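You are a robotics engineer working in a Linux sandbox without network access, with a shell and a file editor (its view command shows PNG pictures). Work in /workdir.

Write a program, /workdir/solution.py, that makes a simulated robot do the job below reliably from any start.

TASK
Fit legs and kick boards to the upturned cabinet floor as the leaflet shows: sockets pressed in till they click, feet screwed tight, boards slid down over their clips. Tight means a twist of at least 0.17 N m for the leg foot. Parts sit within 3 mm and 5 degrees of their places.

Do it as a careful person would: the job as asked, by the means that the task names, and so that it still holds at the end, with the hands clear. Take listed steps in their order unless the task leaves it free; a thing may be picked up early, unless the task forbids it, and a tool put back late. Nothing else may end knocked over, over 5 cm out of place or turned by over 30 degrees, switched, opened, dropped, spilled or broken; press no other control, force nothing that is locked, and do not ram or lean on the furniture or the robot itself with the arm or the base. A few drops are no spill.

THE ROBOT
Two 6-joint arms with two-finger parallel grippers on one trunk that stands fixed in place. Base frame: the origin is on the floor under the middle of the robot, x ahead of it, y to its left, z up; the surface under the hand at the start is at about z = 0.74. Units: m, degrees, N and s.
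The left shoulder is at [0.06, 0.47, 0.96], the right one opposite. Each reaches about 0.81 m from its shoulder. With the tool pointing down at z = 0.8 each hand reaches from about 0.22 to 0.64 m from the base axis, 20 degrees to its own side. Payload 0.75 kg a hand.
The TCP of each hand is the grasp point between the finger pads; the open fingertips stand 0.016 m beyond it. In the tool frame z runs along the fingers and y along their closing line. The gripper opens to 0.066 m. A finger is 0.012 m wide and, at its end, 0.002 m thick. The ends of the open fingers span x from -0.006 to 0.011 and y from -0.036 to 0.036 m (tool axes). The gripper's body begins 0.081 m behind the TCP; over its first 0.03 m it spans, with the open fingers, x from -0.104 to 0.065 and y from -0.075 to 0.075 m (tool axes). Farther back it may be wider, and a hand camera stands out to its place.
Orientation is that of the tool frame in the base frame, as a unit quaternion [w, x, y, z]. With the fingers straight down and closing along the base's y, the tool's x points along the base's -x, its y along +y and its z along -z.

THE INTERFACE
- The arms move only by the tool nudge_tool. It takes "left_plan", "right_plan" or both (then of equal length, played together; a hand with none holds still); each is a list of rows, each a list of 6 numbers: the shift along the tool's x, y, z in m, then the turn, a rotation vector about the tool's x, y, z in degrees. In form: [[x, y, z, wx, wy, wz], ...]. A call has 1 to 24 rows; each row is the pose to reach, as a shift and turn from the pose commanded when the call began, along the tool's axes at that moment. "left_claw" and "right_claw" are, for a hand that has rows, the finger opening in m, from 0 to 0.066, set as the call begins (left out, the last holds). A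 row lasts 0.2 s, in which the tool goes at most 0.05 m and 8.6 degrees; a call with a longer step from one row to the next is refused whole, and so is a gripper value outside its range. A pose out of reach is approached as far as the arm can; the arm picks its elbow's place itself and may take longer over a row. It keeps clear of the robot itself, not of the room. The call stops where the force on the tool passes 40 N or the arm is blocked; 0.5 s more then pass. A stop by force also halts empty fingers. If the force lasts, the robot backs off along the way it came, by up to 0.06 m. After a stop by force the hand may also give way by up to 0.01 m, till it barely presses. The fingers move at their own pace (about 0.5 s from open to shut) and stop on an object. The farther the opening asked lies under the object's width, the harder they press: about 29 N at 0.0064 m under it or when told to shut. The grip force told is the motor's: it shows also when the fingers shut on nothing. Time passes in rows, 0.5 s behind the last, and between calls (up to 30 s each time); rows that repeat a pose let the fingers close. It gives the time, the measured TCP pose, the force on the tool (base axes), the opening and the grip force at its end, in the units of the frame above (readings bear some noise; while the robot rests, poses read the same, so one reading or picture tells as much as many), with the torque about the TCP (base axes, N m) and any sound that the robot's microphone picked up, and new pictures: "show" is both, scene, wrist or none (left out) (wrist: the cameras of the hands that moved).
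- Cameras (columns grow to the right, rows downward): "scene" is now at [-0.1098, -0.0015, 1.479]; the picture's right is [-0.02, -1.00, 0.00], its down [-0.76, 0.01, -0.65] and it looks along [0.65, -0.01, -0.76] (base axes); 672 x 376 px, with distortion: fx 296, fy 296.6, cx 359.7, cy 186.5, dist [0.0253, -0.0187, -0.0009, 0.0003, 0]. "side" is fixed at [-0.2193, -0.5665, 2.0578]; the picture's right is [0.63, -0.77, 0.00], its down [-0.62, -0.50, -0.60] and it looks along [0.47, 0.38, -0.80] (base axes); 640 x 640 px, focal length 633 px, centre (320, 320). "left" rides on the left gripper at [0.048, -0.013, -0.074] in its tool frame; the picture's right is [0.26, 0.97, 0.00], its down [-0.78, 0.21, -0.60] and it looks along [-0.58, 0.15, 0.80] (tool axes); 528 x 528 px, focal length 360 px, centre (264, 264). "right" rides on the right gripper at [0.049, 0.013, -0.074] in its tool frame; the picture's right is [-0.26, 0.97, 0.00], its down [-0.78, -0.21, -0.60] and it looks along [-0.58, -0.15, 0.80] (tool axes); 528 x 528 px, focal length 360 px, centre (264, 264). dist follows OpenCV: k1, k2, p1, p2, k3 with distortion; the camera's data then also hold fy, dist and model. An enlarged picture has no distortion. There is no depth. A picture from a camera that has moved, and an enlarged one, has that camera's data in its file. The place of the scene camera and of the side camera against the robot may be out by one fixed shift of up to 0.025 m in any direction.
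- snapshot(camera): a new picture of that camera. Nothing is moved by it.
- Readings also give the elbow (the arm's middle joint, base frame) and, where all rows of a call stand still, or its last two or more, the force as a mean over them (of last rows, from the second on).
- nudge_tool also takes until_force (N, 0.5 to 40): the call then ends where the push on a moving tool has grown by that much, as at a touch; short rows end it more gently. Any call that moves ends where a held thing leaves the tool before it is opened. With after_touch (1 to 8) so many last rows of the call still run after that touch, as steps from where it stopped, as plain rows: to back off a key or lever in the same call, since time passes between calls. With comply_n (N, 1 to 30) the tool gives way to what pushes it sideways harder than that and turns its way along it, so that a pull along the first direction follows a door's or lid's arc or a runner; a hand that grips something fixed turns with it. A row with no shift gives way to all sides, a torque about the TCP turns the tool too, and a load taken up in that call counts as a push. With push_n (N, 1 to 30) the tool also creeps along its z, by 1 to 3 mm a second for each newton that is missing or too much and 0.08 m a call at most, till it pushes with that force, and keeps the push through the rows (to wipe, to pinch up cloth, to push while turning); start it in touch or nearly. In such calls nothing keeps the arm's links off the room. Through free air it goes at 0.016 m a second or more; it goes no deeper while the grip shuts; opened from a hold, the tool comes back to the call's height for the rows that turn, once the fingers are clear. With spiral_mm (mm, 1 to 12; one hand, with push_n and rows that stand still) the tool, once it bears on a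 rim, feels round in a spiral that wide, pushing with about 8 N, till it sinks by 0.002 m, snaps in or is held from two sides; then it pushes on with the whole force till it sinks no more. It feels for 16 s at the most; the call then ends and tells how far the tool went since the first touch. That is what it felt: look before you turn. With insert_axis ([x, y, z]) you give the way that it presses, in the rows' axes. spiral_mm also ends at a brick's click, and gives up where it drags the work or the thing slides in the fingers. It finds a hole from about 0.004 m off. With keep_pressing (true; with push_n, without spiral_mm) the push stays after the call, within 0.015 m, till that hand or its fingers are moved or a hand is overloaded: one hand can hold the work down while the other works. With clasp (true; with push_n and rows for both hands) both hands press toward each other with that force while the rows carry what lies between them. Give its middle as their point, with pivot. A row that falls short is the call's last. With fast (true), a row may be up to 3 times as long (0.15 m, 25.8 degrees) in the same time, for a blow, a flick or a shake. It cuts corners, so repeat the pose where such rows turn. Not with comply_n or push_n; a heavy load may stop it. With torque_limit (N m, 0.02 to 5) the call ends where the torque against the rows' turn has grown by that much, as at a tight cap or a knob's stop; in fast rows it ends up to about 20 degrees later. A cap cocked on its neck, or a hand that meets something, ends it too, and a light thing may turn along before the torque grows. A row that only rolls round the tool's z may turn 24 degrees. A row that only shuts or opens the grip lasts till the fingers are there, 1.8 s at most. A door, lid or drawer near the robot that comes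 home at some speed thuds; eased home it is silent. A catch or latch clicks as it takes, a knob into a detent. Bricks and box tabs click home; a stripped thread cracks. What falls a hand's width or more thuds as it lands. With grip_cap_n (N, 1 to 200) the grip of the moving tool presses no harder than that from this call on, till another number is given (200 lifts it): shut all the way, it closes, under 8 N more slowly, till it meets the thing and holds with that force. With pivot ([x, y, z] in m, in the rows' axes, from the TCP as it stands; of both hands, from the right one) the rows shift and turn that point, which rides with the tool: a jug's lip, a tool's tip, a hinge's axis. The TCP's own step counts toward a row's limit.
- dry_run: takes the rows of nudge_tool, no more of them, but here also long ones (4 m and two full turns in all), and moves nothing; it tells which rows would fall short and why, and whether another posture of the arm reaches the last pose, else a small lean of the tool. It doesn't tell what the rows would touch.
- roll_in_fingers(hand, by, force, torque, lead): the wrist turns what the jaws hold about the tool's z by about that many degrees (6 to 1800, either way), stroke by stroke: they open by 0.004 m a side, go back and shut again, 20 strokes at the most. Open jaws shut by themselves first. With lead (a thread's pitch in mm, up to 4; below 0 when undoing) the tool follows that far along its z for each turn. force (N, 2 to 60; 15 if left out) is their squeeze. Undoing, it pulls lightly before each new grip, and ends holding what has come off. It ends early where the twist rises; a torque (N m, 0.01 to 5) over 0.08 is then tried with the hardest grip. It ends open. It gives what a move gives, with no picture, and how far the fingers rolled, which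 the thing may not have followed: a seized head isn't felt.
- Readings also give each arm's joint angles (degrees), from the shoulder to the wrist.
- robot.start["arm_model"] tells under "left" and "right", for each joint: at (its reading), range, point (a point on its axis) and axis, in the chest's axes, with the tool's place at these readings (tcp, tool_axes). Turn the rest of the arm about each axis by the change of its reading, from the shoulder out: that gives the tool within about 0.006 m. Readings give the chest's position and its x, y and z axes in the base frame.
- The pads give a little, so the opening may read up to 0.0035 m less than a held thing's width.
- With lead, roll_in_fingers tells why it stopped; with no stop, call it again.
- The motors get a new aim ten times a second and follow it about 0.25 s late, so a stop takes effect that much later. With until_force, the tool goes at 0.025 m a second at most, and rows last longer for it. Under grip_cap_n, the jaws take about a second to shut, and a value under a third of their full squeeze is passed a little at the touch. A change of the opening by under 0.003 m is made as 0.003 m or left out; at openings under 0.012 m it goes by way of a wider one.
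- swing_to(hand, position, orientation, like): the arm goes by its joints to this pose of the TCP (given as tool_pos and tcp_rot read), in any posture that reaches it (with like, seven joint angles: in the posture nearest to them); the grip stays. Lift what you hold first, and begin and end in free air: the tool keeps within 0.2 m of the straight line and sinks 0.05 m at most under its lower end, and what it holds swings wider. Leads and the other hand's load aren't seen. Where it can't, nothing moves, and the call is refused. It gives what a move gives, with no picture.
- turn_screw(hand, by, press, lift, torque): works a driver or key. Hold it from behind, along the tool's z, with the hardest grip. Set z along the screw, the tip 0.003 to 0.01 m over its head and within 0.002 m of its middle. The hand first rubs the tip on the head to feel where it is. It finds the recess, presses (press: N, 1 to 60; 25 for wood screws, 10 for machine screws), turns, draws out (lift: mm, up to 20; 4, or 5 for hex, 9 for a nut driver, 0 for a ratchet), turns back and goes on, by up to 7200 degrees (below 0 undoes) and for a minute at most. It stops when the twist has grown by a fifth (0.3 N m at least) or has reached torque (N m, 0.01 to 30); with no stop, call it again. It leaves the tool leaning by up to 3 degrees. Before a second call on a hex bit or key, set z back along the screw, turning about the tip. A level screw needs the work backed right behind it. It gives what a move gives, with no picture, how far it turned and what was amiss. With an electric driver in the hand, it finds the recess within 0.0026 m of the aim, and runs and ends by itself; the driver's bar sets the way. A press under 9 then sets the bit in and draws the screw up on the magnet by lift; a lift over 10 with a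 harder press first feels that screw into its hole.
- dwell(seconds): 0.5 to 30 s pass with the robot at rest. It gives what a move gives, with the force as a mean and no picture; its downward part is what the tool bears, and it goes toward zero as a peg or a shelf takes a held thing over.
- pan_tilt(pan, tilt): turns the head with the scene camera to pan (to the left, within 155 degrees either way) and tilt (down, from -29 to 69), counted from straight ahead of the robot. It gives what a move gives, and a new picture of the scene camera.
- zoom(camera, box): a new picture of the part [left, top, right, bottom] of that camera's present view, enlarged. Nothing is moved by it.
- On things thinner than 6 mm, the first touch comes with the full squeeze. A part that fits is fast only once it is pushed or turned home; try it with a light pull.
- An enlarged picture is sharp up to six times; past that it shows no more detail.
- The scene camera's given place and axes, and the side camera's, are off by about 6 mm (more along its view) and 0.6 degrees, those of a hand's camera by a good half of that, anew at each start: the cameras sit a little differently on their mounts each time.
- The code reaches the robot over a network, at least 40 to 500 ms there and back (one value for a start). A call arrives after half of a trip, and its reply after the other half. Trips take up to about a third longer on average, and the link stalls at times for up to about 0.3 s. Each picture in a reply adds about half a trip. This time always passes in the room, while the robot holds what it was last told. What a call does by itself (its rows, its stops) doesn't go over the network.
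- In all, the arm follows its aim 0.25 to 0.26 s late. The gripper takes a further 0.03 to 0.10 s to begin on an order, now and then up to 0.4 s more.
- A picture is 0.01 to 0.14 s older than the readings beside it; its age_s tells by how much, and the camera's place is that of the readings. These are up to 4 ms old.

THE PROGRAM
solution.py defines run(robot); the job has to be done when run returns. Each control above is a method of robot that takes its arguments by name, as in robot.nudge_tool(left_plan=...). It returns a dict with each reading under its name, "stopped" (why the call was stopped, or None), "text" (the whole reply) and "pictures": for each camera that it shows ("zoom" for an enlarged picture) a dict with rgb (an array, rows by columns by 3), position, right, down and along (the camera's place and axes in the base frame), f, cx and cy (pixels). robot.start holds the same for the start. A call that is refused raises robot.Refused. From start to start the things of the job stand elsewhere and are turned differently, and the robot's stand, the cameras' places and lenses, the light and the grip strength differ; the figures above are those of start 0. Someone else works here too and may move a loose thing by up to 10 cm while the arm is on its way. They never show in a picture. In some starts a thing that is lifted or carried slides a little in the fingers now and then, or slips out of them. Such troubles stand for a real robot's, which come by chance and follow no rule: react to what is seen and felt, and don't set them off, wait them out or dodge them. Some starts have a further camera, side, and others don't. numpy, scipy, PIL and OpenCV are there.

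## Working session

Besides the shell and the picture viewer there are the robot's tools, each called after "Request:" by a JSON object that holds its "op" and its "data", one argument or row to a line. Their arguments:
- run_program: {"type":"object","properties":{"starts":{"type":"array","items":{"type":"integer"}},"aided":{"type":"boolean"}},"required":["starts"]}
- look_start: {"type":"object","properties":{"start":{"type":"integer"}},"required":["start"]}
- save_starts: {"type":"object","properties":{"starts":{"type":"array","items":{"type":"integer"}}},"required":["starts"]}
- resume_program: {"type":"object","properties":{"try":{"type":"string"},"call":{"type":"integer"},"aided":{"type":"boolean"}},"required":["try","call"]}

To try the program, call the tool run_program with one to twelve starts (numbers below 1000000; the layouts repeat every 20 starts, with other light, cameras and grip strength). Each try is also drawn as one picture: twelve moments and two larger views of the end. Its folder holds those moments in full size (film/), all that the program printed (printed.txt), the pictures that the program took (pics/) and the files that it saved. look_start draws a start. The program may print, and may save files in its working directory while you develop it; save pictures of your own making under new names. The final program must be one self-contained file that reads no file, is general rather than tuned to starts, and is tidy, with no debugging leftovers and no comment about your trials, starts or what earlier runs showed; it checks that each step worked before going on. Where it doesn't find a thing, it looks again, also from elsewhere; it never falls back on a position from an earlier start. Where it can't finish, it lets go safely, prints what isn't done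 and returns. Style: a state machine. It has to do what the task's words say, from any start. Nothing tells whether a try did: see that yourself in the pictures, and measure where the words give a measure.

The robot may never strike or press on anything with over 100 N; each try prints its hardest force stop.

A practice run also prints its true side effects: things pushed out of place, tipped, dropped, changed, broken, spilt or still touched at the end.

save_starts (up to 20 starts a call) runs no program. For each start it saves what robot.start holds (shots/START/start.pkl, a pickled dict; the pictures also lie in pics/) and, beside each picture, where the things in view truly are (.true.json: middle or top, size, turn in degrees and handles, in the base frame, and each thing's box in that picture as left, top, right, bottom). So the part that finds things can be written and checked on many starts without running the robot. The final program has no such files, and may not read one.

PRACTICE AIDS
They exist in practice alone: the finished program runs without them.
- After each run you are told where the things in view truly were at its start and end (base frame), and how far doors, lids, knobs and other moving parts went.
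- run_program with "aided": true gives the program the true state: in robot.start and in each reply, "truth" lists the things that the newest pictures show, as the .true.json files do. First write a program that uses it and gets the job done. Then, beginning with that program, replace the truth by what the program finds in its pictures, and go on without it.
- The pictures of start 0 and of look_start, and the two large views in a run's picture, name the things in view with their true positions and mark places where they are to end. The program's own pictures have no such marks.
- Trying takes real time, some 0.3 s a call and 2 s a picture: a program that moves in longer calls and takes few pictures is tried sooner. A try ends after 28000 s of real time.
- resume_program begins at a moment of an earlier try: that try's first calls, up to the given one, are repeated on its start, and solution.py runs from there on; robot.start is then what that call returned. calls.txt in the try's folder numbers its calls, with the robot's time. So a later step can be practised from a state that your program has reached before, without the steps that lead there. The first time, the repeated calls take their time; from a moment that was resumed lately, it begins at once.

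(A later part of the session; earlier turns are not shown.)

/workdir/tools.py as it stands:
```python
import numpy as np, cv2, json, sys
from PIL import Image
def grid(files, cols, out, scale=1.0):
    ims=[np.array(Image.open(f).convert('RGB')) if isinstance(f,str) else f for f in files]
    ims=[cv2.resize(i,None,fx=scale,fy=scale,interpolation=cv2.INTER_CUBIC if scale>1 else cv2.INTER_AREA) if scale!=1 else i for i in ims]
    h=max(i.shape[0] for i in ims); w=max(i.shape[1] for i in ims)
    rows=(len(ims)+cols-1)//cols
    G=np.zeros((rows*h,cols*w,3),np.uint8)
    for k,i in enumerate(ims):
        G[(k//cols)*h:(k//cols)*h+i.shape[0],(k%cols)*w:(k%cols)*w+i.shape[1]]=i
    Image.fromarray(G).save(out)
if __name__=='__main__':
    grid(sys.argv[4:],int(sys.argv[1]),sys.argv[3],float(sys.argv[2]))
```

```bash
cd /workdir && cat build.py dev_rec.py show.py lg.py tq.py plan.py
```

```text
"""python3 build.py                     -> solution.py (final)
   python3 build.py dev [exp.py] [runs/X/sNNNN.pkl] -> with recorder, extra files, a state to resume from
   python3 build.py lib                 -> lib.py (for offline work)"""
import base64, glob, sys
text = '\n\n'.join(open(f).read().strip('\n') + '\n' for f in sorted(glob.glob('/workdir/src/p*.py')))
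dev = '\n\n' + open('/workdir/dev_rec.py').read()
open('/workdir/lib.py', 'w').write(text + dev)
if sys.argv[1:] != ['lib']:
    if sys.argv[1:]:
        text += dev
    for f in sys.argv[2:]:
        text += '\n\n' + (open(f).read() if f.endswith('.py') else f'RESUME = {base64.b64encode(open(f, "rb").read())!r}\n')
    compile(text, 'solution.py', 'exec')
    open('/workdir/solution.py', 'w').write(text)
import pickle as _pk, time as _tm, traceback as _tb, base64 as _b64, sys as _sys, builtins as _bi
np.set_printoptions(precision=2, suppress=True, linewidth=170)
KINDS = {k.name: k for k in PARTS + (STRIPS, RACKS, PANELS, CARDS)}
SEATS = [s for step in STEPS for s in step]
SHAPES = {id(k.shape): k.name for k in KINDS.values()}
RESUME = None
R = None
class Recorder:
    def __init__(s, robot, first=0):
        global R; R = s
        s._r = robot; s.start = robot.start; s.Refused = robot.Refused; s.log = []; s.n = first; s.t0 = _tm.time(); s.out = open('o.txt', 'w'); s.hands = []; s.time = 0; s.spent = 0; s.fits = []; s.stroke = None
    def __getattr__(s, name):
        f = getattr(s._r, name)
        def call(**k):
            t = _tm.time(); r = f(**k); s.n += 1; s.time = r.get('time_s', s.time); s.spent += _tm.time() - t
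            s.log.append(dict(n=s.n, name=name, args=k, reply={a: b for a, b in r.items() if a not in ('pictures', 'text')}, aims=[h.aim for h in s.hands]))
            if r.get('heard') or r.get('stopped'): s.say('   !!', name, r.get('heard'), r.get('stopped'))
            return r
        return call
    def say(s, *a):
        _bi.print(f'[{s.n}]', *a, file=s.out, flush=True)
    def save(s, **more):
        _pk.dump(dict(log=s.log, **more), open('log.pkl', 'wb'))
def mmdeg(T): return pose_step(T) * np.repeat([1e3, 1 / DEG], 3)
def base_diff(a, b): return np.r_[(b[:3, 3] - a[:3, 3]) * 1e3, pose_step(b @ inverse(a))[3:] / DEG]
def extra(r): return [l for l in r['text'].split('\n') if not l.startswith(('left_', 'right_', 'chest', 'head', 'time', 'left joints', 'right joints'))]
def pack_things(things): return [(t.kind.name, t.frame, SEATS.index(t.seat) if t.seat else None, t.score) for t in things]
def unpack_things(rows): return [Thing(KINDS[n], f, None if s is None else SEATS[s], c) for n, f, s, c in rows]
def pack(job):
    w = job.world
    hands = [dict({k: v for k, v in h.__dict__.items() if k not in ('robot', 'world', 'load', 'lens')}, load=w.things.index(h.load) if h.load in w.things else None,
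                  lens={k: v for k, v in h.lens.items() if k != 'rgb'}) for h in job.hands]
    v = job.head.whole
    return dict(n=R.n, hands=hands, things=pack_things(w.things), bench=w.bench, head=(job.head.correction, v.frame, v.focal, v.centre), seat=SEATS.index(job.seat) if job.seat else None)
def unpack(d, robot):
    class Fake: start = None
    real = Hand.__init__; Hand.__init__ = lambda *a: None
    job = Job(robot); Hand.__init__ = real
    things = unpack_things(d['things']); w = job.world = World(things[0].frame); w.things += things[1:]; w.bench = d['bench']
    for h, s in zip(job.hands, d['hands']):
        h.__dict__.update(s); h.robot, h.world, h.load = robot, w, None if s['load'] is None else w.things[s['load']]
        h.lens = dict(h.lens, rgb=np.zeros((528, 528, 3), np.uint8))
    job.head = Head.__new__(Head); c, f, focal, centre = d['head']; job.head.robot, job.head.correction = robot, c
    job.head.whole = View(dict(rgb=np.zeros((376, 672, 3), np.uint8), f=focal, cx=centre[0] + .5, cy=centre[1] + .5), f)
    job.seat = None if d['seat'] is None else SEATS[d['seat']]
    return job
def pack_view(v):
    return dict(png=cv2.imencode('.png', v.rgb)[1], frame=v.frame, f=v.focal, cx=v.centre[0] + .5, cy=v.centre[1] + .5, **getattr(v, 'meta', {}))
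def wrap(owner, name, before=None, after=None):
    real = getattr(owner, name, None)
    if real is None: return
    def call(*a, **k):
        if before: before(*a, **k)
        r = real(*a, **k)
        if after: after(r, *a, **k)
        return r
    setattr(owner, name, call)
def instrument():
    real_fit, count = fit_shape, itertools.count()
    def fit(shape, frame, views, free=LEVEL, blurs=(2.0, 1.0, 0.5, 0.3), others=(), *a, **k):
        r = real_fit(shape, frame, views, free, blurs, others, *a, **k); who = _sys._getframe(1).f_code.co_name
        if who not in ('candidates', 'review'):
            _pk.dump(dict(who=who, kind=SHAPES[id(shape)], start=frame, found=r[0], share=r[1], free=free, views=[pack_view(v) for v in views],
                          others=[(SHAPES[id(s)], f, m) for s, f, m in others]), open(f'f{R.n:04d}_{next(count)}.pkl', 'wb'))
            R.share = r[1]; R.fits = getattr(R, 'fits', []) + [f'{r[1]:.2f}']
        return r
    globals()['fit_shape'] = fit
    globals()['print'] = lambda *a: (R.say('>>>', *a), _bi.print(*a))
    def shares(): s = ' '.join(getattr(R, 'fits', [])); R.fits = []; return s
    def meta(v, h, *a, **k): v.meta = dict(tool=h.tool, gap=h.opening)
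    wrap(Arm, 'look', after=meta)
    def keep_overview(v, *a, **k): _pk.dump(pack_view(v), open(f'ov{R.n:04d}.pkl', 'wb'))
    wrap(Head, 'overview', after=keep_overview)
    def state(job, *a, **k): _pk.dump(pack(job), open(f's{R.n:04d}.pkl', 'wb'))
    def chosen(r, job):
        p = job.pick
        if r == job.fetch: R.say(f'== {job.seat.kind.name} #{SEATS.index(job.seat)} {p.arm.side} at', (p.thing.middle * 1e3).round(), f'tilt {tilt_of(p.thing.frame @ p.approach):.0f} cost {p.cost:.1f} t={R.time:.0f} real={_tm.time() - R.t0:.0f}/{R.spent:.0f}')
    wrap(Job, 'choose', state, chosen); wrap(Job, 'deliver', state)
    def seen0(h, t): R.was = t.frame
    wrap(Hand, 'sight', seen0, lambda r, h, t: R.say('  seen', base_diff(R.was, t.frame)[[0, 1, 2, 5]], shares()))
    def hold0(h, *a, **k): R.was = h.hold
    wrap(Hand, 'measure_load', hold0, lambda r, h, *a, **k: R.say('  in hand', base_diff(R.was, h.hold), f'gap {h.opening * 1e3:.1f}', shares()))
    def seat1(e, h, seat, twin): R.say('  entry', base_diff(raised(h.world.floor @ seat.frame @ twin, seat.depth), e @ h.hold)[[0, 1, 2, 5]], shares(), f'tilt {tilt_of(e):.0f}', (h.solve(e) / DEG).round())
    wrap(Hand, 'survey_seat', after=seat1)
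    def stroke0(h, tool, heights, way=-1, force=0.0, *a, **k): R.stroke = (tool, heights[-1], force) if h.load else (tool, heights[-1], -1)
    wrap(Hand, 'stroke', stroke0)
    def sent(r, h, *a, **k):
        if R.stroke:
            tool, height, force = R.stroke
            R.say(f'    to {height * 1e3:.1f} F{force:.0f}:' if force >= 0 else '    free', (h.offset(tool) * np.repeat([1e3, 1 / DEG], 3)).round(1), h.force.round())
        R.stroke = None
    wrap(Arm, 'send', after=sent)
    def rev0(f): R.was = list(f.world.things)
    wrap(Finder, 'review', rev0, lambda r, f: r and R.say('  GONE', [(t.kind.name, (t.middle[:2] * 1e3).round().tolist(), round(t.score, 2)) for t in R.was if t not in f.world.things]))
    wrap(Finder, 'complete', rev0, lambda r, f: R.say('  NEW', [(t.kind.name[:6], *(t.middle[:2] * 1e3).round().astype(int).tolist(), round(float(t.score), 2), 'up' if t.kind.upright(t.frame) else 'LYING') for t in f.world.things if t not in R.was and (len(R.was) > 1 or t.score < .5)], 'missing', [k.name for k in PARTS if f.world.missing(k)]))
    wrap(World, 'move_floor', lambda w, f: R.say('  floor', base_diff(w.floor, f)[[0, 1, 5]], shares()))
def begin(robot):
    d = _pk.loads(_b64.b64decode(RESUME)) if RESUME else None
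    robot = Recorder(robot, d['n'] if d else 0); instrument()
    job = unpack(d, robot) if d else Job(robot); robot.hands = job.hands
    return robot, job
def main(robot, job):
    job.run(job.choose if RESUME else None)
def run(robot):
    robot, job = begin(robot)
    try: main(robot, job)
    except Exception: robot.say(_tb.format_exc()); _bi.print(_tb.format_exc()[-300:])
    robot.say(f'END t={robot.time:.0f} real={_tm.time() - robot.t0:.0f}/{robot.spent:.0f}'); robot.save(last=pack(job) if job.world else None)
"""show.py RUN call[_k] ... : overlays of the fits made at these calls -> tmp/s.jpg"""
from dv import *
import sys
def unview(d):
    v=View(dict(d,rgb=cv2.imdecode(d['png'],1)),d['frame']); v.d=d
    if 'gap' in d: v.screens=[(Hulls(finger(1,d['gap'])+finger(-1,d['gap'])),d['tool'],2.5*MM)]
    return v
def fits(run,pat):
    for f in sorted(glob.glob(f'runs/{run}/f{pat}*.pkl'),key=lambda f:(f.split('/')[-1][:5],int(f.split('_')[-1][:-4]))):
        d=pickle.load(open(f,'rb')); d['views']=[unview(v) for v in d['views']]; d['others']=[(KINDS[n].shape,fr,m) for n,fr,m in d['others']]; d['shape']=KINDS[d['kind']].shape; d['name']=f.split('/')[-1][1:-4]
        yield d
if __name__=='__main__':
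    ims=[]
    for c in sys.argv[2:]:
        for d in fits(sys.argv[1],c.zfill(4) if '_' not in c else c.split('_')[0].zfill(4)+'_'+c.split('_')[1]):
            for v in d['views']:
                I=draw(v,[(d['shape'],d['found'])],1,d['others']); cv2.putText(I,f"{d['name']} {d['who']} {d['share']:.2f}",(4,16),0,.5,(255,255,0),1); ims.append(I)
    grid(ims,min(len(ims),3 if len(ims)<7 else 4),'tmp/s.jpg',1 if len(ims)<7 else .8)
"""lg.py RUN from to : per-call readings"""
from lib import *
import sys,pickle
D=pickle.load(open(f'runs/{sys.argv[1]}/log.pkl','rb')); job=unpack(D['last'],None)
for l in D['log']:
    if int(sys.argv[2])<=l['n']<=int(sys.argv[3]):
        r,k=l['reply'],l['args']
        if 'time_s' not in r: print(l['n'],l['name'],k); continue
        h=job.hands[0 if 'left_plan' in k or k.get('hand')=='left' else 1]; h.read(r)
        print(l['n'],l['name'][:5],h.side[0],len(k.get(h.side+'_plan',[])),k.get(h.side+'_claw',''),f"t={r['time_s']}",(h.tool[:3,3]*1e3).round(1),(h.joints/DEG).round(1),'F',h.force.round(),'M',h.moment,f'gap {h.opening*1e3:.1f}',r[h.side+'_grasp_force'],r.get('heard',''))
from lib import *
import sys,pickle
D=pickle.load(open(f'runs/{sys.argv[1]}/log.pkl','rb')); job=unpack(D['last'],None); LG=D['log']
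for i,l in enumerate(LG[:-1]):
    if int(sys.argv[2])<=l['n']<=int(sys.argv[3]) and l['name']=='nudge_tool':
        r,k=l['reply'],l['args']; j=0 if 'left_plan' in k else 1; a=job.hands[j]; a.read(r); aim=LG[i+1]['aims'][j]
        tool,p,ax=chain(a.shoulder,a.joints); f=np.array(r.get(a.side+'_mean force',a.force)); tau=np.cross(ax,tool[:3,3]-p)@f+ax@a.moment
        print(l['n'],(aim-a.joints-a.lead(a.joints,0))/DEG,-tau,f,a.force,((chain(a.shoulder,aim)[0]-tool)[:3,3]*1e3).round(1))
from det import *
class Fake:
    start=pickle.load(open('/workdir/shots/0/start.pkl','rb'))
def arms_of(c):
    out=[]
    for d in c['arms']:
        a=Arm(Fake,d['side']); a.__dict__.update(d); out.append(a)
    return out
def job(s):
    V,c=L(s); W=world(s,c); arms=arms_of(c); t0=time.time(); out=[]; n=0
    for step in STEPS:
        for seat in step:
            note=''
            for tries in range(4):
                R=Routes(W,arms,seat); loose=[t for t in W.all(seat.kind) if t.seat is None]
                p=R.best_pick(loose)
                if p is None: note+=' FAIL'+('(seat)' if R.values.min()>=NEVER else str([tuple((t.middle[:2]*1e3).astype(int).tolist()) for t in loose])); th=loose[0]; break
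                th=p.thing; grips=R.twins[:,None]@R.grips; g=grips.reshape(-1,4,4); g=g[np.abs(g-p.grip).sum((1,2)).argmin()]; skew=gap(g,p.grip)[1]/DEG
                if skew>1: g=min((turn_@p.grip for turn_ in [inverse(th.frame)@spun(th.frame,th.middle,turn('z',k)) for k in(-12,12,-22,22,-32,32)]),key=lambda x:np.abs(grips.reshape(-1,4,4)-x).sum((1,2)).min())
                W.held=[th]; k=np.abs(grips-g).sum((2,3)).min(0).argmin(); fit=R.fitting_costs(p.arm,g[None],np.array([p.width])).min() if R.extra[k]<1 and skew<1 else NEVER
                cost,spot=R.set_down(p.arm,g,p.width,(th,)); W.held=[]; n+=1
                tl=tilt_of(th.frame@p.grip)
                if fit<=cost:
                    if note or p.cost>5: note+=f' {p.arm.side[0]}{tl:.0f}>{fit:.0f}'
                    break
                note+=f' {p.arm.side[0]}{tl:.0f}{"s" if skew>1 else ""}c{p.cost:.0f}'; th.frame=spot
            th.frame=W.floor@seat.frame; th.seat=seat
            if note: out.append(f'{seat.kind.name[:2]}{step.index(seat)}:{note}')
    print(s,f'{time.time()-t0:.0f}s n={n}',' |'.join(out),flush=True)
if __name__=='__main__':
    for s in map(int,sys.argv[1:]): job(s)
```

```bash
cd /workdir && cat runs/021_start0/o.txt | cut -c1-170 | tail -150; ls runs/021_start0 | grep -v '^f' | tr '\n' ' '
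```

```text
[81]     to -11.6 F0: [ -0.3   1.1 -11.4   0.1   0.2   0.3] [-2.  3. -4.]
[87]   floor [-0.72  0.71  0.26] 0.82
[89] == socket #1 left at [334. 250. 760.] tilt 0 cost 0.0 t=163 real=220/180
[91]   seen [ 0.51  0.04 -1.41 -0.2 ] 0.81 0.83
[92]     free [-1.  -1.  -0.5 -0.1  0.  -0.3] [ 0. -1.  0.]
[93]     free [ 0.9 -1.3  1.2  0.  -0.1 -0.1] [-1. -0.  2.]
[96]   in hand [-0.34  0.58 -0.55  0.2  -0.17 -0.18] gap 40.0 0.77
[98]   in hand [ 0.04  0.01  0.02 -0.03  0.06 -0.04] gap 40.0 0.74
[99]     to 0.0 F0: [-0.1  0.   0.  -0.1  0.  -0.2] [ 1.  0. -0.]
[100]     to -2.5 F0: [-0.   0.  -0.9  0.   0.  -0.3] [-2.  3.  6.]
[106]   floor [-0. -0.  0.] 0.82
[108] == socket #1 right at [396.  79. 778.] tilt 30 cost 0.4 t=200 real=265/223
[111]   seen [ 0.18  1.12 -1.67 -0.22] 0.70 0.78
[112]     free [-1.2  3.2  2.1  0.5 -0.3  0.3] [-1. -3.  0.]
[113]     free [ 0.6 -1.6 -1.2 -0.1  0.1 -0.1] [-2. -4.  1.]
[114]     free [ 0.7 -1.7 -0.7 -0.2  0.1 -0.1] [-3. -5.  1.]
[117]   in hand [-1.49 -0.97 -1.01  0.73 -0.16 -0.23] gap 40.0 0.70
[119]   in hand [ 0.47 -0.2  -0.48  0.71  0.88  0.11] gap 40.0 0.68
[119]   entry [ 0.17 -0.38 -0.35 -0.13] 0.74 tilt 31 [ 50.  60.  49. -29.  51.  61.]
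[120]     to 0.0 F0: [ 0.5  0.3 -0.3  0.1  0.  -0.1] [-1. -1.  1.]
[121]     to -6.0 F2: [ 1.   0.1 -3.  -0.1 -0.2 -0.3] [-5. -6.  5.]
[122]     to -11.0 F8: [ 1.2  0.3 -6.2  0.1 -0.2 -0.3] [-3. -2. 12.]
[123]     to -11.0 F15: [ 1.2  0.4 -7.   0.4  0.  -0.3] [ 2.  0. 16.]
[124]    !! nudge_tool snap None
[124]     to -11.0 F22: [  0.   -0.1 -10.9   0.7   0.4  -0.5] [12. 10. 17.]
[125]     to -10.9 F0: [  0.1  -0.4 -10.6   0.4   0.1  -0.4] [ 4.  5. -1.]
[131]   floor [-0.33 -0.02 -0.08] 0.82
[133] == socket #2 left at [500. 252. 760.] tilt 0 cost 0.0 t=247 real=325/282
[135]   seen [ 0.49 -0.02 -1.18 -0.19] 0.77 0.77
[136]     free [-2.1 -1.4 -2.2  0.   0.1 -0.1] [1. 1. 1.]
[137]     free [ 0.6 -0.9  1.6 -0.1 -0.2 -0.1] [-0. -0.  2.]
[138]     free [ 3.  -1.2  3.  -0.1 -0.6 -0.1] [1. 0. 2.]
[139]     free [ 0.9 -0.5  1.1  0.1  0.  -0.1] [-1.  1.  2.]
[142]   in hand [-0.32  0.61 -0.4   0.21  0.48 -0.11] gap 40.0 0.67
[145]   in hand [-0.09  0.05  0.07 -0.12 -0.25  0.05] gap 40.0 0.69
[145]   entry [ 0.28 -0.54 -0.23 -0.04] 0.73 tilt 0 [-45.  40.  82.   6.  58. -42.]
[146]     to 0.0 F0: [-2.  -0.4 -0.9  0.1  0.1 -0.1] [-0.  0.  1.]
[147]     to 0.0 F0: [ 0.2 -1.3  0.9 -0.1 -0.  -0.2] [-0. -0.  1.]
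[148]     to 0.0 F0: [-0.6  0.1 -0.9  0.2  0.1 -0.1] [-1. -0.  0.]
[149]     to -6.0 F2: [ 0.7  0.3 -4.7 -0.2 -0.4 -0. ] [ 0. -0.  6.]
[150]     to -11.0 F8: [ 0.6  0.4 -6.9 -0.2 -0.3  0. ] [-0.  1. 12.]
[151]     to -11.0 F15: [  0.4   0.4 -10.1  -0.4  -0.4   0.1] [ 2. -1. 16.]
[152]    !! nudge_tool snap None
[152]     to -11.0 F22: [  0.7   0.3 -11.3  -0.4  -0.4   0.1] [ 2. -4. 19.]
[153]     to -11.3 F0: [  0.1   0.7 -11.1  -0.2  -0.2   0. ] [-2.  2. -5.]
[158]   floor [-0.27  0.17  0.04] 0.81
[160] == socket #3 left at [668.  47. 760.] tilt 45 cost 5.6 t=297 real=389/341
[163]   seen [ 1.93 -0.9  -0.37  0.24] 0.86 0.80
[164]     free [-1.4 -4.3  1.2 -0.2 -0.2 -0.5] [-6.  4.  1.]
[165]     free [-1.6 -0.3  0.3  0.3 -0.2 -0.1] [-5.  6.  2.]
[165] >>> Setback: the left arm cannot reach that far
[167]     free [-406.8  487.7  269.     7.3   43.8   35.1] [3. 0. 2.]
[176]   NEW [] missing []
[176] == socket #3 left at [670.  46. 760.] tilt 50 cost 5.8 t=323 real=421/368
[179]   seen [ 0.18  0.38 -0.54 -0.  ] 0.80 0.71
[180]     free [-1.4 -2.8  0.7 -0.   0.1 -0.1] [-5.  5.  2.]
[181]     free [-0.8 -1.8  1.3 -0.2 -0.4 -0.5] [-5.  4.  2.]
[182]     free [-0.9 -0.7 -0.2  0.2  0.1 -0.3] [-5.  4.  2.]
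[185]   in hand [-3.99 -1.27  1.07  7.48 -0.49  4.72] gap 42.1 0.75
[187]   in hand [-0.19  0.59  0.36 -2.04 -0.05 -1.19] gap 41.4 0.76
[188]     to 0.0 F0: [-2.8 -4.7  2.3 -0.3  0.  -0.2] [-1.  2.  2.]
[189]     to 0.0 F0: [ 0.8 -1.9  1.8 -0.5 -0.4 -0.3] [-0.  0.  0.]
[190]     to -2.5 F0: [ 1.1 -0.7  0.6 -0.1 -0.4 -0.2] [-2.  4.  5.]
[196]   floor [0.01 0.   0.  ] 0.79
[198] == socket #3 right at [420. -41. 778.] tilt 0 cost 0.0 t=371 real=481/426
[201]   seen [-0.46  0.97 -1.4   0.44] 0.74 0.74
[202]     free [-1.2  1.2  0.   0.1 -0.3 -0.1] [1. 1. 2.]
[203]     free [-0.7  0.1 -1.6 -0.3  0.3 -0.2] [-0. -1.  1.]
[206]   in hand [-0.5  -0.52 -0.31 -0.12  0.49  0.12] gap 40.0 0.66
[208]   in hand [-0.13  0.14  0.14 -0.88 -0.17 -0.15] gap 40.0 0.66
[208]   entry [0.12 0.05 0.06 0.05] 0.88 tilt 1 [ 52.  53.  56.  -3.  69. -39.]
[209]     to 0.0 F0: [ 1.3 -0.9 -0.2  0.2 -0.2 -0.2] [1. 0. 1.]
[210]     to 0.0 F0: [-0.4 -1.  -1.7 -0.3  0.4 -0.1] [ 0. -0.  0.]
[211]     to 0.0 F0: [-0.9 -0.6 -1.4 -0.3  0.2  0.1] [-2. -2.  1.]
[212]     to 0.0 F0: [ 0.4  0.9  2.1  0.2 -0.2  0.1] [0. 1. 1.]
[213]     to -6.0 F2: [ 0.1  0.8 -3.9  0.2 -0.2  0.1] [ 0. -1.  4.]
[214]     to -11.0 F8: [-0.   1.  -7.3  0.2 -0.1 -0. ] [-2. -4. 13.]
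[215]     to -11.0 F15: [ 0.1  0.9 -8.1  0.2 -0.1  0.1] [ 2.  2. 16.]
[216]     to -11.0 F22: [ -0.1   1.  -11.1   0.2  -0.1   0.1] [ 4.  4. 18.]
[217]    !! nudge_tool snap None
[217]     to -11.0 F29: [  0.3   1.1 -11.6   0.4  -0.2   0. ] [ 3.  4. 22.]
[218]     to -11.6 F0: [ -1.7  -1.4 -10.9  -0.3   0.2   0.1] [-1. -2. -6.]
[224]   floor [-1.49 -2.36  0.01] 0.78
[226] == post #4 left at [608. 276. 780.] tilt 5 cost 0.0 t=422 real=555/497
[228]   seen [ 1.2   0.25 -2.    1.44] 0.66 0.72
[229]     free [-0.1 -0.6 -0.6  0.1 -0.  -0.4] [-0.  0.  0.]
[230]     free [-1.  -0.3 -0.4  0.1  0.2 -0.2] [-1. -0.  2.]
[233]   in hand [-0.9   0.86 -0.52 -0.26 -0.09 -0.05] gap 29.2 0.75
[235]   in hand [ 0.21 -0.28 -0.18  0.11  0.05  0.04] gap 29.2 0.82
[235]   entry [ 0.75  0.06 -1.71  0.06] 0.68 tilt 5 [-38.  55.  42.   8.  79. -35.]
[236]     to 0.0 F0: [ 0.7  3.1 -2.4  0.3  0.4  0.2] [ 3. -2.  4.]
[237]     to 0.0 F0: [ 1.   1.1  0.8 -0.1 -0.2  0.1] [ 1. -1.  2.]
[238]     to 0.0 F0: [ 1.5 -0.2  0.9 -0.3 -0.3  0.1] [-0. -1.  0.]
[239]     to 0.0 F0: [ 0.1 -2.2  1.1 -0.2 -0.2 -0.1] [ 1.  0. -0.]
[240]     to -6.0 F2: [-0.  -0.4 -8.4 -0.  -0.2 -0.1] [ 4. -1.  2.]
[241]     to -24.0 F0: [ -0.3   0.  -23.2   0.2   0.1  -0.1] [-1.  2.  3.]
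[242]     to -24.0 F4: [  0.1  -0.2 -23.5   0.1  -0.   -0.1] [ 2. -3. 10.]
[243]     to -23.5 F0: [  0.   -0.5 -22.1   0.1   0.1  -0. ] [-4.  3. -1.]
[249]   floor [-0.02  0.04  0.01] 0.79
[251] == post #5 right at [283. 139. 780.] tilt 25 cost 0.3 t=470 real=619/559
[254]   seen [-0.02  1.43 -1.58 -1.59] 0.86 0.84
[255]     free [ 0.9  1.   0.2  0.3 -0.   0.2] [-3. -6.  0.]
[256]     free [ 2.2 -0.2  1.7  0.3 -0.  -0.4] [-3. -7.  0.]
[257]     free [ 0.5 -1.2 -0.1 -0.3 -0.1 -0. ] [-3. -6.  1.]
[260]   in hand [-2.3  -0.18  0.08 -0.39 -0.55  0.02] gap 29.2 0.81
[263]   in hand [ 0.12 -0.05 -0.12  0.05  0.07  0.05] gap 29.2 0.73
[263]   entry [ 2.17  0.28 -2.13 -0.34] 0.64 tilt 25 [ 48.  61.  34. -21.  69.  52.]
[264]     to 0.0 F0: [-0.3 -0.4 -1.1  0.2 -0.2  0. ] [-0.  0.  1.]
[265]     to -6.0 F2: [ -1.5  -1.5 -13.8  -0.7   0.6  -0.1] [3. 2. 1.]
[266]     to -24.0 F0: [ -0.5  -0.8 -22.4  -0.8   0.1   0.2] [-1. -0.  6.]
[267]     to -24.0 F4: [ -0.3  -0.7 -22.6  -0.5  -0.1   0.1] [ 1.  2. 11.]
[268]     to -22.6 F0: [ -0.5  -0.7 -21.5  -0.3   0.1  -0.1] [-3. -4. -1.]
[274]   floor [0.05 0.02 0.  ] 0.80
[276] == post #6 left at [471. 497. 780.] tilt 0 cost 0.0 t=521 real=684/622
[278]   seen [ 0.94  0.85 -1.39  2.73] 0.67 0.68
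[279]     free [ 0.4 -0.5  0.4  0.3 -0.2 -0.5] [ 0. -0.  1.]
[280]     free [-0.  -1.6 -0.7 -0.1  0.4  0.1] [ 1. -0.  1.]
[283]   in hand [-0.42  1.54 -0.45 -1.    0.06  0.1 ] gap 29.2 0.74
[285]   in hand [ 0.05 -0.2  -0.13  0.12 -0.08 -0.15] gap 29.2 0.81
[285]   entry [ 0.47 -0.2  -1.08  0.12] 0.65 tilt 1 [-45.  35.  80.   4.  65. -41.]
[286]     to 0.0 F0: [ 1.3  1.6 -0.3  0.1 -0.1  0.2] [ 1. -0.  1.]
[287]     to 0.0 F0: [0.8 0.6 0.8 0.1 0.1 0.1] [-0.  0.  1.]
[288]     to 0.0 F0: [-0.5  0.7 -1.6  0.1  0.1 -0. ] [-1.  0.  0.]
[289]     to 0.0 F0: [-0.1 -0.6  0.8 -0.2 -0.1  0. ] [1. 0. 1.]
[290]     to -6.0 F2: [-0.1  0.2 -8.2 -0.1 -0.4 -0.1] [ 1. -0.  2.]
[291]     to -24.0 F0: [  0.4  -0.1 -23.5   0.   -0.2  -0. ] [-1.  1.  4.]
[292]     to -24.0 F4: [  0.6  -0.1 -23.6  -0.   -0.2  -0.1] [-1.  2.  8.]
[293]     to -23.6 F0: [  0.2   0.  -23.5   0.   -0.1  -0.1] [-1.  2. -1.]
[298]   floor [-0.01 -0.01 -0.  ] 0.79
[300] == post #7 left at [670. 339. 780.] tilt 15 cost 0.1 t=566 real=748/686
[302]   seen [ 1.6   0.69 -1.71 -1.  ] 0.66 0.70
[303]     free [-0.1 -3.3  0.2  0.  -0.2 -0.1] [-7.  1.  1.]
[304]     free [ 1.8 -1.2  2.9 -0.  -0.5 -0.2] [-4.  1.  1.]
[305]     free [-0.3  0.3 -0.4  0.2  0.2 -0.1] [-6.  2.  1.]
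[306]     free [ 2.6 -0.9  2.7 -0.1 -0.5 -0. ] [-2.  1.  1.]
[307]     free [-0.2  0.4  1.   0.  -0.  -0.1] [-1. -1.  1.]
[310]   in hand [-0.19  0.68 -0.8   0.05  0.04  0.22] gap 29.2 0.70
[313]   in hand [ 0.14 -0.18 -0.28 -0.01 -0.04 -0.21] gap 29.2 0.80
[313]   entry [-0.88 -0.9  -0.8  -0.18] 0.69 tilt 15 [-54.  56.  41.  -4.  72.  42.]
[314]     to 0.0 F0: [ 0.1 -0.1 -3.8  0.  -0.2 -0.1] [ 2. -3.  2.]
[315]     to 0.0 F0: [-1.1  0.4  0.7  0.2  0.3  0.1] [-0.  1.  1.]
[316]     to 0.0 F0: [-0.4  0.5  1.7  0.1 -0.1 -0.3] [-1.  1. -0.]
[317]     to 0.0 F0: [-0.  -0.6  0.5 -0.1 -0.   0.2] [ 1. -1.  1.]
[318]     to -6.0 F2: [ 0.3 -0.7 -5.2 -0.2 -0.2 -0.2] [-1.  2.  2.]
[319]     to -21.2 F0: [  0.5  -0.9 -19.3  -0.2  -0.2   0.1] [-0. -1.  1.]
[320]     to -24.0 F0: [  0.6  -0.8 -23.   -0.2  -0.1   0.2] [-2.  3.  1.]
[321]     to -24.0 F4: [  0.6  -0.7 -23.5  -0.2  -0.2  -0.2] [ 2. -3.  8.]
[322]     to -23.5 F0: [  0.2  -0.5 -20.7  -0.   -0.   -0.2] [-3.  3. -1.]
[322] >>> Setback: the post stuck on its way down
[322] END t=617 real=820/757
calls.txt log.pkl o.txt ov0063.pkl ov0089.pkl ov0108.pkl ov0133.pkl ov0160.pkl ov0176.pkl ov0198.pkl ov0226.pkl ov0251.pkl ov0276.pkl ov0300.pkl pics printed.txt s0063.pkl s0071.pkl s0089.pkl s0096.pkl s0108.pkl s0117.pkl s0133.pkl s0142.pkl s0160.pkl s0176.pkl s0185.pkl s0198.pkl s0206.pkl s0226.pkl s0233.pkl s0251.pkl s0260.pkl s0276.pkl s0283.pkl s0300.pkl s0310.pkl solution.py 
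```

```bash
cd /workdir && cat runs/021_start4/o.txt | cut -c1-170 | tail -90; cat dv.py det.py
```

```text
[112]     free [ 1.3  0.9  3.4  0.3 -0.3 -0.1] [-3. -6.  1.]
[113]     free [-0.  -0.1 -0.2 -0.1  0.1 -0. ] [-3. -6.  1.]
[116]   in hand [-0.61 -0.54 -0.72  0.09  0.55 -0.07] gap 39.9 0.68
[119]   in hand [ 0.04  0.08  0.13 -0.24  0.21 -0.03] gap 39.9 0.70
[119]   entry [-0.08  0.    0.47 -0.06] 0.72 tilt 31 [ 42.  61.  46. -25.  52.  53.]
[120]     to 0.0 F0: [ 3.  -0.1  3.1  0.2 -0.7 -0.1] [ 1. -0.  1.]
[121]     to 0.0 F0: [-0.7 -0.7 -3.4 -0.1  0.3 -0.1] [-4. -4.  2.]
[122]     to 0.0 F0: [-0.8  0.5 -0.1  0.1  0.3  0.2] [-0. -1.  1.]
[123]     to 0.0 F0: [-0.   0.5 -1.7 -0.   0.1  0.1] [1. 1. 0.]
[124]     to -6.0 F2: [ 0.7  0.1 -3.1  0.1 -0.3  0.2] [ 1. -1.  4.]
[125]     to -11.0 F8: [ 0.7  0.2 -6.4  0.2 -0.2  0.1] [ 1. -0.  9.]
[126]     to -11.0 F15: [ 0.9  0.2 -7.2  0.4 -0.1  0.1] [ 7.  4. 14.]
[127]    !! nudge_tool snap None
[127]     to -11.0 F22: [ -1.8  -1.1 -11.5   0.6   0.6  -0.4] [ 8.  3. 17.]
[128]     to -11.5 F0: [ -2.8  -2.3 -11.4   0.1   0.7  -0.5] [-5. -4. -3.]
[134]   floor [-2.65 -1.4  -0.68] 0.82
[136] == socket #2 left at [404. 426. 760.] tilt 0 cost 0.0 t=262 real=351/322
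[138]   seen [ 0.61  0.85 -1.33 -0.32] 0.82 0.84
[139]     free [-0.7  0.5 -0.1  0.1 -0.   0.1] [-1.  0.  1.]
[140]     free [ 0.8 -0.2 -0.3 -0.   0.   0.3] [-2. -1.  1.]
[143]   in hand [-1.01  0.62 -0.33 -0.24 -0.33  0.1 ] gap 39.9 0.74
[145]   in hand [ 0.03  0.05  0.06 -0.09  0.04 -0.  ] gap 39.9 0.73
[145]   entry [0.06 0.22 0.18 0.03] 0.71 tilt 0 [-45.  52.  57.   3.  68. -43.]
[146]     to 0.0 F0: [-2.3 -2.2 -1.1 -0.1 -0.1 -0.3] [-1.  0.  1.]
[147]     to 0.0 F0: [-1.2  2.1 -1.5  0.4  0.4  0. ] [ 1. -2.  0.]
[148]     to 0.0 F0: [-1.9  3.  -2.1  0.3  0.2 -0. ] [-3.  3.  1.]
[149]     to 0.0 F0: [ 1.   0.7  1.  -0.  -0.1 -0.1] [-3.  2.  1.]
[150]     to -6.0 F2: [ 0.8  0.1 -4.2  0.   0.  -0. ] [-4.  3.  6.]
[151]     to -11.0 F8: [ 0.9  0.1 -7.6 -0.1 -0.1  0. ] [-0.  1. 13.]
[152]     to -11.0 F15: [ 0.9 -0.  -8.7 -0.2 -0.2  0. ] [-0. -1. 17.]
[153]    !! nudge_tool snap None
[153]     to -11.0 F22: [  1.    0.  -12.3  -0.1  -0.1   0. ] [ 3. -4. 20.]
[154]     to -12.3 F0: [  0.7   0.4 -10.4   0.3   0.2  -0. ] [-6.  6. -4.]
[160]   floor [ 0.03  0.34 -0.03] 0.80
[162] == socket #3 left at [422. 225. 760.] tilt 45 cost 1.3 t=312 real=416/385
[165]   seen [ 1.38  0.02 -0.8  -0.24] 0.83 0.83
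[166]     free [ 0.2 -2.3  1.1 -0.1  0.  -0.2] [-1.  1.  1.]
[167]     free [-0.5 -0.9 -0.9 -0.1 -0.2 -0.1] [-2.  0.  2.]
[170]   in hand [-1.48  0.72 -0.15 -0.13  0.27  0.07] gap 39.9 0.69
[174]   in hand [ 1.04 -0.25 -0.2   0.62  1.82  0.1 ] gap 39.9 0.67
[174]   entry [-0.08  0.47  0.9   0.05] 0.83 tilt 47 [-47.  61.  53. -49.  39.  78.]
[175]     to 0.0 F0: [-1.5 -2.4  0.5 -0.2  0.1 -0.1] [-4.  4.  2.]
[176]     to 0.0 F0: [ 1.5 -3.6  4.  -0.6 -0.8  0.1] [ 0. -1.  1.]
[177]     to 0.0 F0: [-1.2  0.5 -0.2  0.3 -0.2 -0.4] [-4.  2.  1.]
[178]     to 0.0 F0: [ 0.6  1.1 -2.1  0.1 -0.1  0.2] [-3.  3.  2.]
[179]     to -6.0 F2: [ 1.8 -0.3 -0.2 -0.4 -0.   0.1] [-3.  3.  6.]
[180]     to 0.0 F0: [ 0.9  2.2 -2.2  0.1  0.2  0.2] [-2.  4.  1.]
[181]     to 0.0 F0: [ 2.1  0.3  0.8 -0.2  0.   0.2] [-2.  2.  1.]
[182]     to 0.0 F0: [1.2 1.7 0.2 0.  0.1 0.1] [-4.  5.  2.]
[183]     to 0.0 F0: [ 1.9  0.6  1.5 -0.1 -0.1  0.1] [-2.  2.  2.]
[184]     to -6.0 F2: [ 3.4 -1.1 -0.4 -0.2 -0.3 -0. ] [-4.  6.  7.]
[185]     to 0.0 F0: [ 1.5  2.  -2.3  0.2  0.1  0.2] [-3.  5.  1.]
[186]     to 0.0 F0: [ 0.4  0.1  0.6  0.  -0.1 -0. ] [-2.  3.  1.]
[187]     to -6.0 F2: [ 0.3 -2.2 -2.6 -0.1 -0.5 -0.5] [-2.  1.  4.]
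[188]     to 10.0 F0: [-2.3 -0.7  7.8  0.5  0.5 -0.3] [ 4. -3. -3.]
[190]   in hand [ 0.08 -0.05 -0.18  0.07  0.45 -0.11] gap 39.9 0.66
[190]   entry [-2.89  3.16  0.63 -0.26] 0.78 tilt 48 [-47.  60.  55. -50.  38.  80.]
[191]     to 0.0 F0: [-4.9 -3.5  0.2  0.1 -0.  -0.7] [-3.  4.  2.]
[192]     to 0.0 F0: [-1.8 -1.8  2.5 -0.3 -0.2 -0. ] [-2.  2.  2.]
[193]     to 0.0 F0: [-1.5 -1.4 -0.9  0.   0.1  0. ] [-4.  4.  2.]
[194]     to 0.0 F0: [0.9 0.4 0.  0.3 0.1 0.2] [-3.  4.  2.]
[195]     to -6.0 F2: [ 0.4 -1.5 -2.1 -0.3 -0.3 -0.3] [-2. -0.  3.]
[196]     to 0.0 F0: [-0.6 -0.3  0.5 -0.   0.1 -0.3] [-4.  5.  1.]
[197]     to -6.0 F2: [ 0.9 -1.4  0.  -0.4 -0.1 -0.1] [-4.  6.  6.]
[198]     to 0.0 F0: [ 1.4 -0.   1.1 -0.1 -0.2  0.1] [-3.  3.  2.]
[199]     to 0.0 F0: [ 1.1  0.8 -0.8  0.  -0.1  0.1] [-3.  3.  2.]
[200]     to 0.0 F0: [ 0.1  1.  -1.8  0.1  0.  -0.1] [-4.  4.  1.]
[201]     to 0.0 F0: [ 0.8  1.1 -0.1  0.1  0.1  0.1] [-3.  4.  2.]
[202]     to -6.0 F2: [ 1.8 -1.  -0.1 -0.6 -0.2  0. ] [-3.  2.  7.]
[203]     to 10.0 F0: [-1.8  2.7  6.8  0.4  0.4 -0.4] [ 5. -5. -3.]
[205]   in hand [ 0.07 -0.03 -0.2  -0.    0.4  -0.1 ] gap 39.9 0.65
[205]   entry [ 2.97  3.82 -0.64 -0.68] 0.34 tilt 48 [-46.  61.  53. -51.  39.  81.]
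[206]     to 0.0 F0: [1.4 2.2 0.1 0.1 0.2 0.1] [-3.  5.  2.]
[207]     to 0.0 F0: [ 2.4  0.8  2.6 -0.2 -0.   0.2] [-2.  2.  2.]
[208]     to 0.0 F0: [ 2.8 -0.1  1.7 -0.4 -0.1  0.3] [ 2. -0.  1.]
[209]     to 0.0 F0: [ 0.1  1.9 -1.2  0.3  0.  -0.1] [-2.  3.  1.]
[210]     to -6.0 F2: [ 3.  -2.1  1.5 -0.6 -0.3  0.4] [-0.  2.  7.]
[211]     to 0.0 F0: [ 0.   0.9 -0.5 -0.   0.   0.1] [-2.  3.  2.]
[212]     to 0.0 F0: [-0.8 -0.7 -0.3  0.   0.1  0.1] [-2.  3.  1.]
[213]     to 0.0 F0: [-1.  -1.2 -1.3  0.1  0.1 -0.1] [-4.  5.  2.]
[214]     to 0.0 F0: [-0.8 -1.6  1.4 -0.2 -0.1 -0. ] [ 1. -1.  1.]
[215]     to -6.0 F2: [ 0.3 -3.3  0.9 -0.7 -0.2  0.1] [-5.  6. 11.]
[216]     to 0.0 F0: [-1.9 -0.1 -1.5  0.3 -0.  -0.4] [-4.  5.  2.]
[217]     to 0.0 F0: [-0.3 -2.5  3.8 -0.7 -0.4 -0.1] [ 0. -0.  2.]
[218]     to 0.0 F0: [-1.1  0.4 -2.4  0.5  0.3 -0. ] [-4.  5.  1.]
[219]     to 0.0 F0: [-1.  -0.2 -1.7  0.1  0.1 -0. ] [-4.  4.  2.]
[220]     to -6.0 F2: [ 0.4 -2.3  0.8 -0.6 -0.4 -0.2] [-1.  2.  5.]
[221]     to 10.0 F0: [-5.   3.   8.9  0.5  0.7 -0.2] [ 4. -5. -3.]
[221] >>> Setback: the socket would not go in
[221] END t=459 real=650/618
from lib import *
import pickle
from tools import grid
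np.set_printoptions(precision=2, suppress=True, linewidth=170)
def load(run):
    D=pickle.load(open(f'/workdir/runs/{run}/views.pkl','rb')); out=[]
    for d in D['views']:
        v=View(d,d['frame']); v.d=d; v.tag=d['tag']; out.append(v)
    return out,D['cal']
def fingers(v,m=1.0*MM):
    if 'gap' in v.d and v.tag!='hand': v.screens=[(Hulls(finger(1,v.d['gap'])+finger(-1,v.d['gap'])),v.d['tool'],m)]
def draw(v,items,k=1,others=()):
    I=cv2.resize(np.clip((v.rgb/255.)**.7*255,0,255).astype(np.uint8),None,fx=k,fy=k,interpolation=cv2.INTER_CUBIC)
    for shape,frame in items:
        i,p,s,c=shape.outline(apply(inverse(frame),v.eye[None])[0]); w=apply(frame,p); ok=v.clear(w,others)
        for q,cc in zip(v.pixels(w[ok]),c[ok]): cv2.circle(I,tuple((((q+.5)*k-.5)*16).astype(int)),16,(0,255,0) if cc else (255,0,255),-1,cv2.LINE_AA,4)
    return I
KIND={'leg socket':(SOCKET,0),'leg post':(POST,0),'kick board clip':(CLIP,270),'leg foot':(FOOT,0),'corner trim':(TRIM,90),'long kick board':(LONG_BOARD,0),'short kick board':(SHORT_BOARD,0)}
def true_pose(t):
    S,k=KIND[t['name']]; return S,level_pose(*t['centre'],(t['yaw']+k)*DEG)@pose(-S.middle)
import glob, json
def L(s): return load(glob.glob(f'/workdir/runs/01[67]_start{s}')[0].split('/')[-1])
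def truth(s):
    th={}
    for f in glob.glob(f'/workdir/shots/{s}/pics/*.true.json'):
        for t in json.load(open(f))['things']: th[(t['name'],tuple(t['centre']))]=t
    return list(th.values())
from dv import *
import sys,time
def mosaic(V,c):
    lens=dict(rgb=np.zeros((800,2300,3),np.uint8),f=1000.,cx=1150.,cy=430.); m=View(lens,c['whole'])
    K=lambda v:np.array([[v.focal,0,v.centre[0]],[0,v.focal,v.centre[1]],[0,0,1]])
    for v in V:
        if v.tag=='tile': cv2.warpPerspective(v.rgb,K(m)@m.frame[:3,:3].T@v.frame[:3,:3]@np.linalg.inv(K(v)),(2300,800),m.rgb,cv2.INTER_LINEAR,cv2.BORDER_TRANSPARENT)
    return m
def survey(s):
    V,c=L(s); m=mosaic(V,c); W=World(c['floor']); F=Finder(m,W); F.complete()
    return W,m,F
KINDS={k.name:k for k in PARTS+(STRIPS,RACKS,PANELS,CARDS)}
def world(s,c):
    T=pickle.load(open(f'/workdir/tmp/world{s}.pkl','rb')); W=World(c['floor']); W.things+=[Thing(KINDS[n],f) for n,f in T[1:]]; return W
if __name__=='__main__':
  for s in map(int,sys.argv[1:]):
    t0=time.time(); W,m,F=survey(s); T=truth(s); out=[]
    for th in W.things[2:]:
        same=[true_pose(t)[1] for t in T if KIND[t['name']][0] is th.kind.shape]; e=''
        if same and th.kind is not FEET:
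            d,a=min(((np.linalg.norm(apply(f,th.kind.shape.middle[None])[0]-th.middle)/MM,min(gap(f@w,th.frame)[1] for w in th.kind.twins)/DEG) for f in same))
            if d>11 or a>4: e=f'!!{d:.0f}mm{a:.0f}d'
        if e or th.score<.58 or th.frame[2,2]<.99: out.append(f'{th.kind.name[:2]}{th.score*100:.0f}{e}'+('' if th.frame[2,2]>.99 else 'L'))
    print(s,f'{time.time()-t0:.0f}s',' '.join(out),'MISSING',[k.name for k in PARTS+(STRIPS,RACKS) if W.missing(k)],flush=True)
    cv2.imwrite(f'tmp/det{s}.jpg',draw(m,[(t.kind.shape,t.frame) for t in W.things])[...,::-1])
    pickle.dump([(t.kind.name,t.frame) for t in W.things],open(f'tmp/world{s}.pkl','wb'))
```

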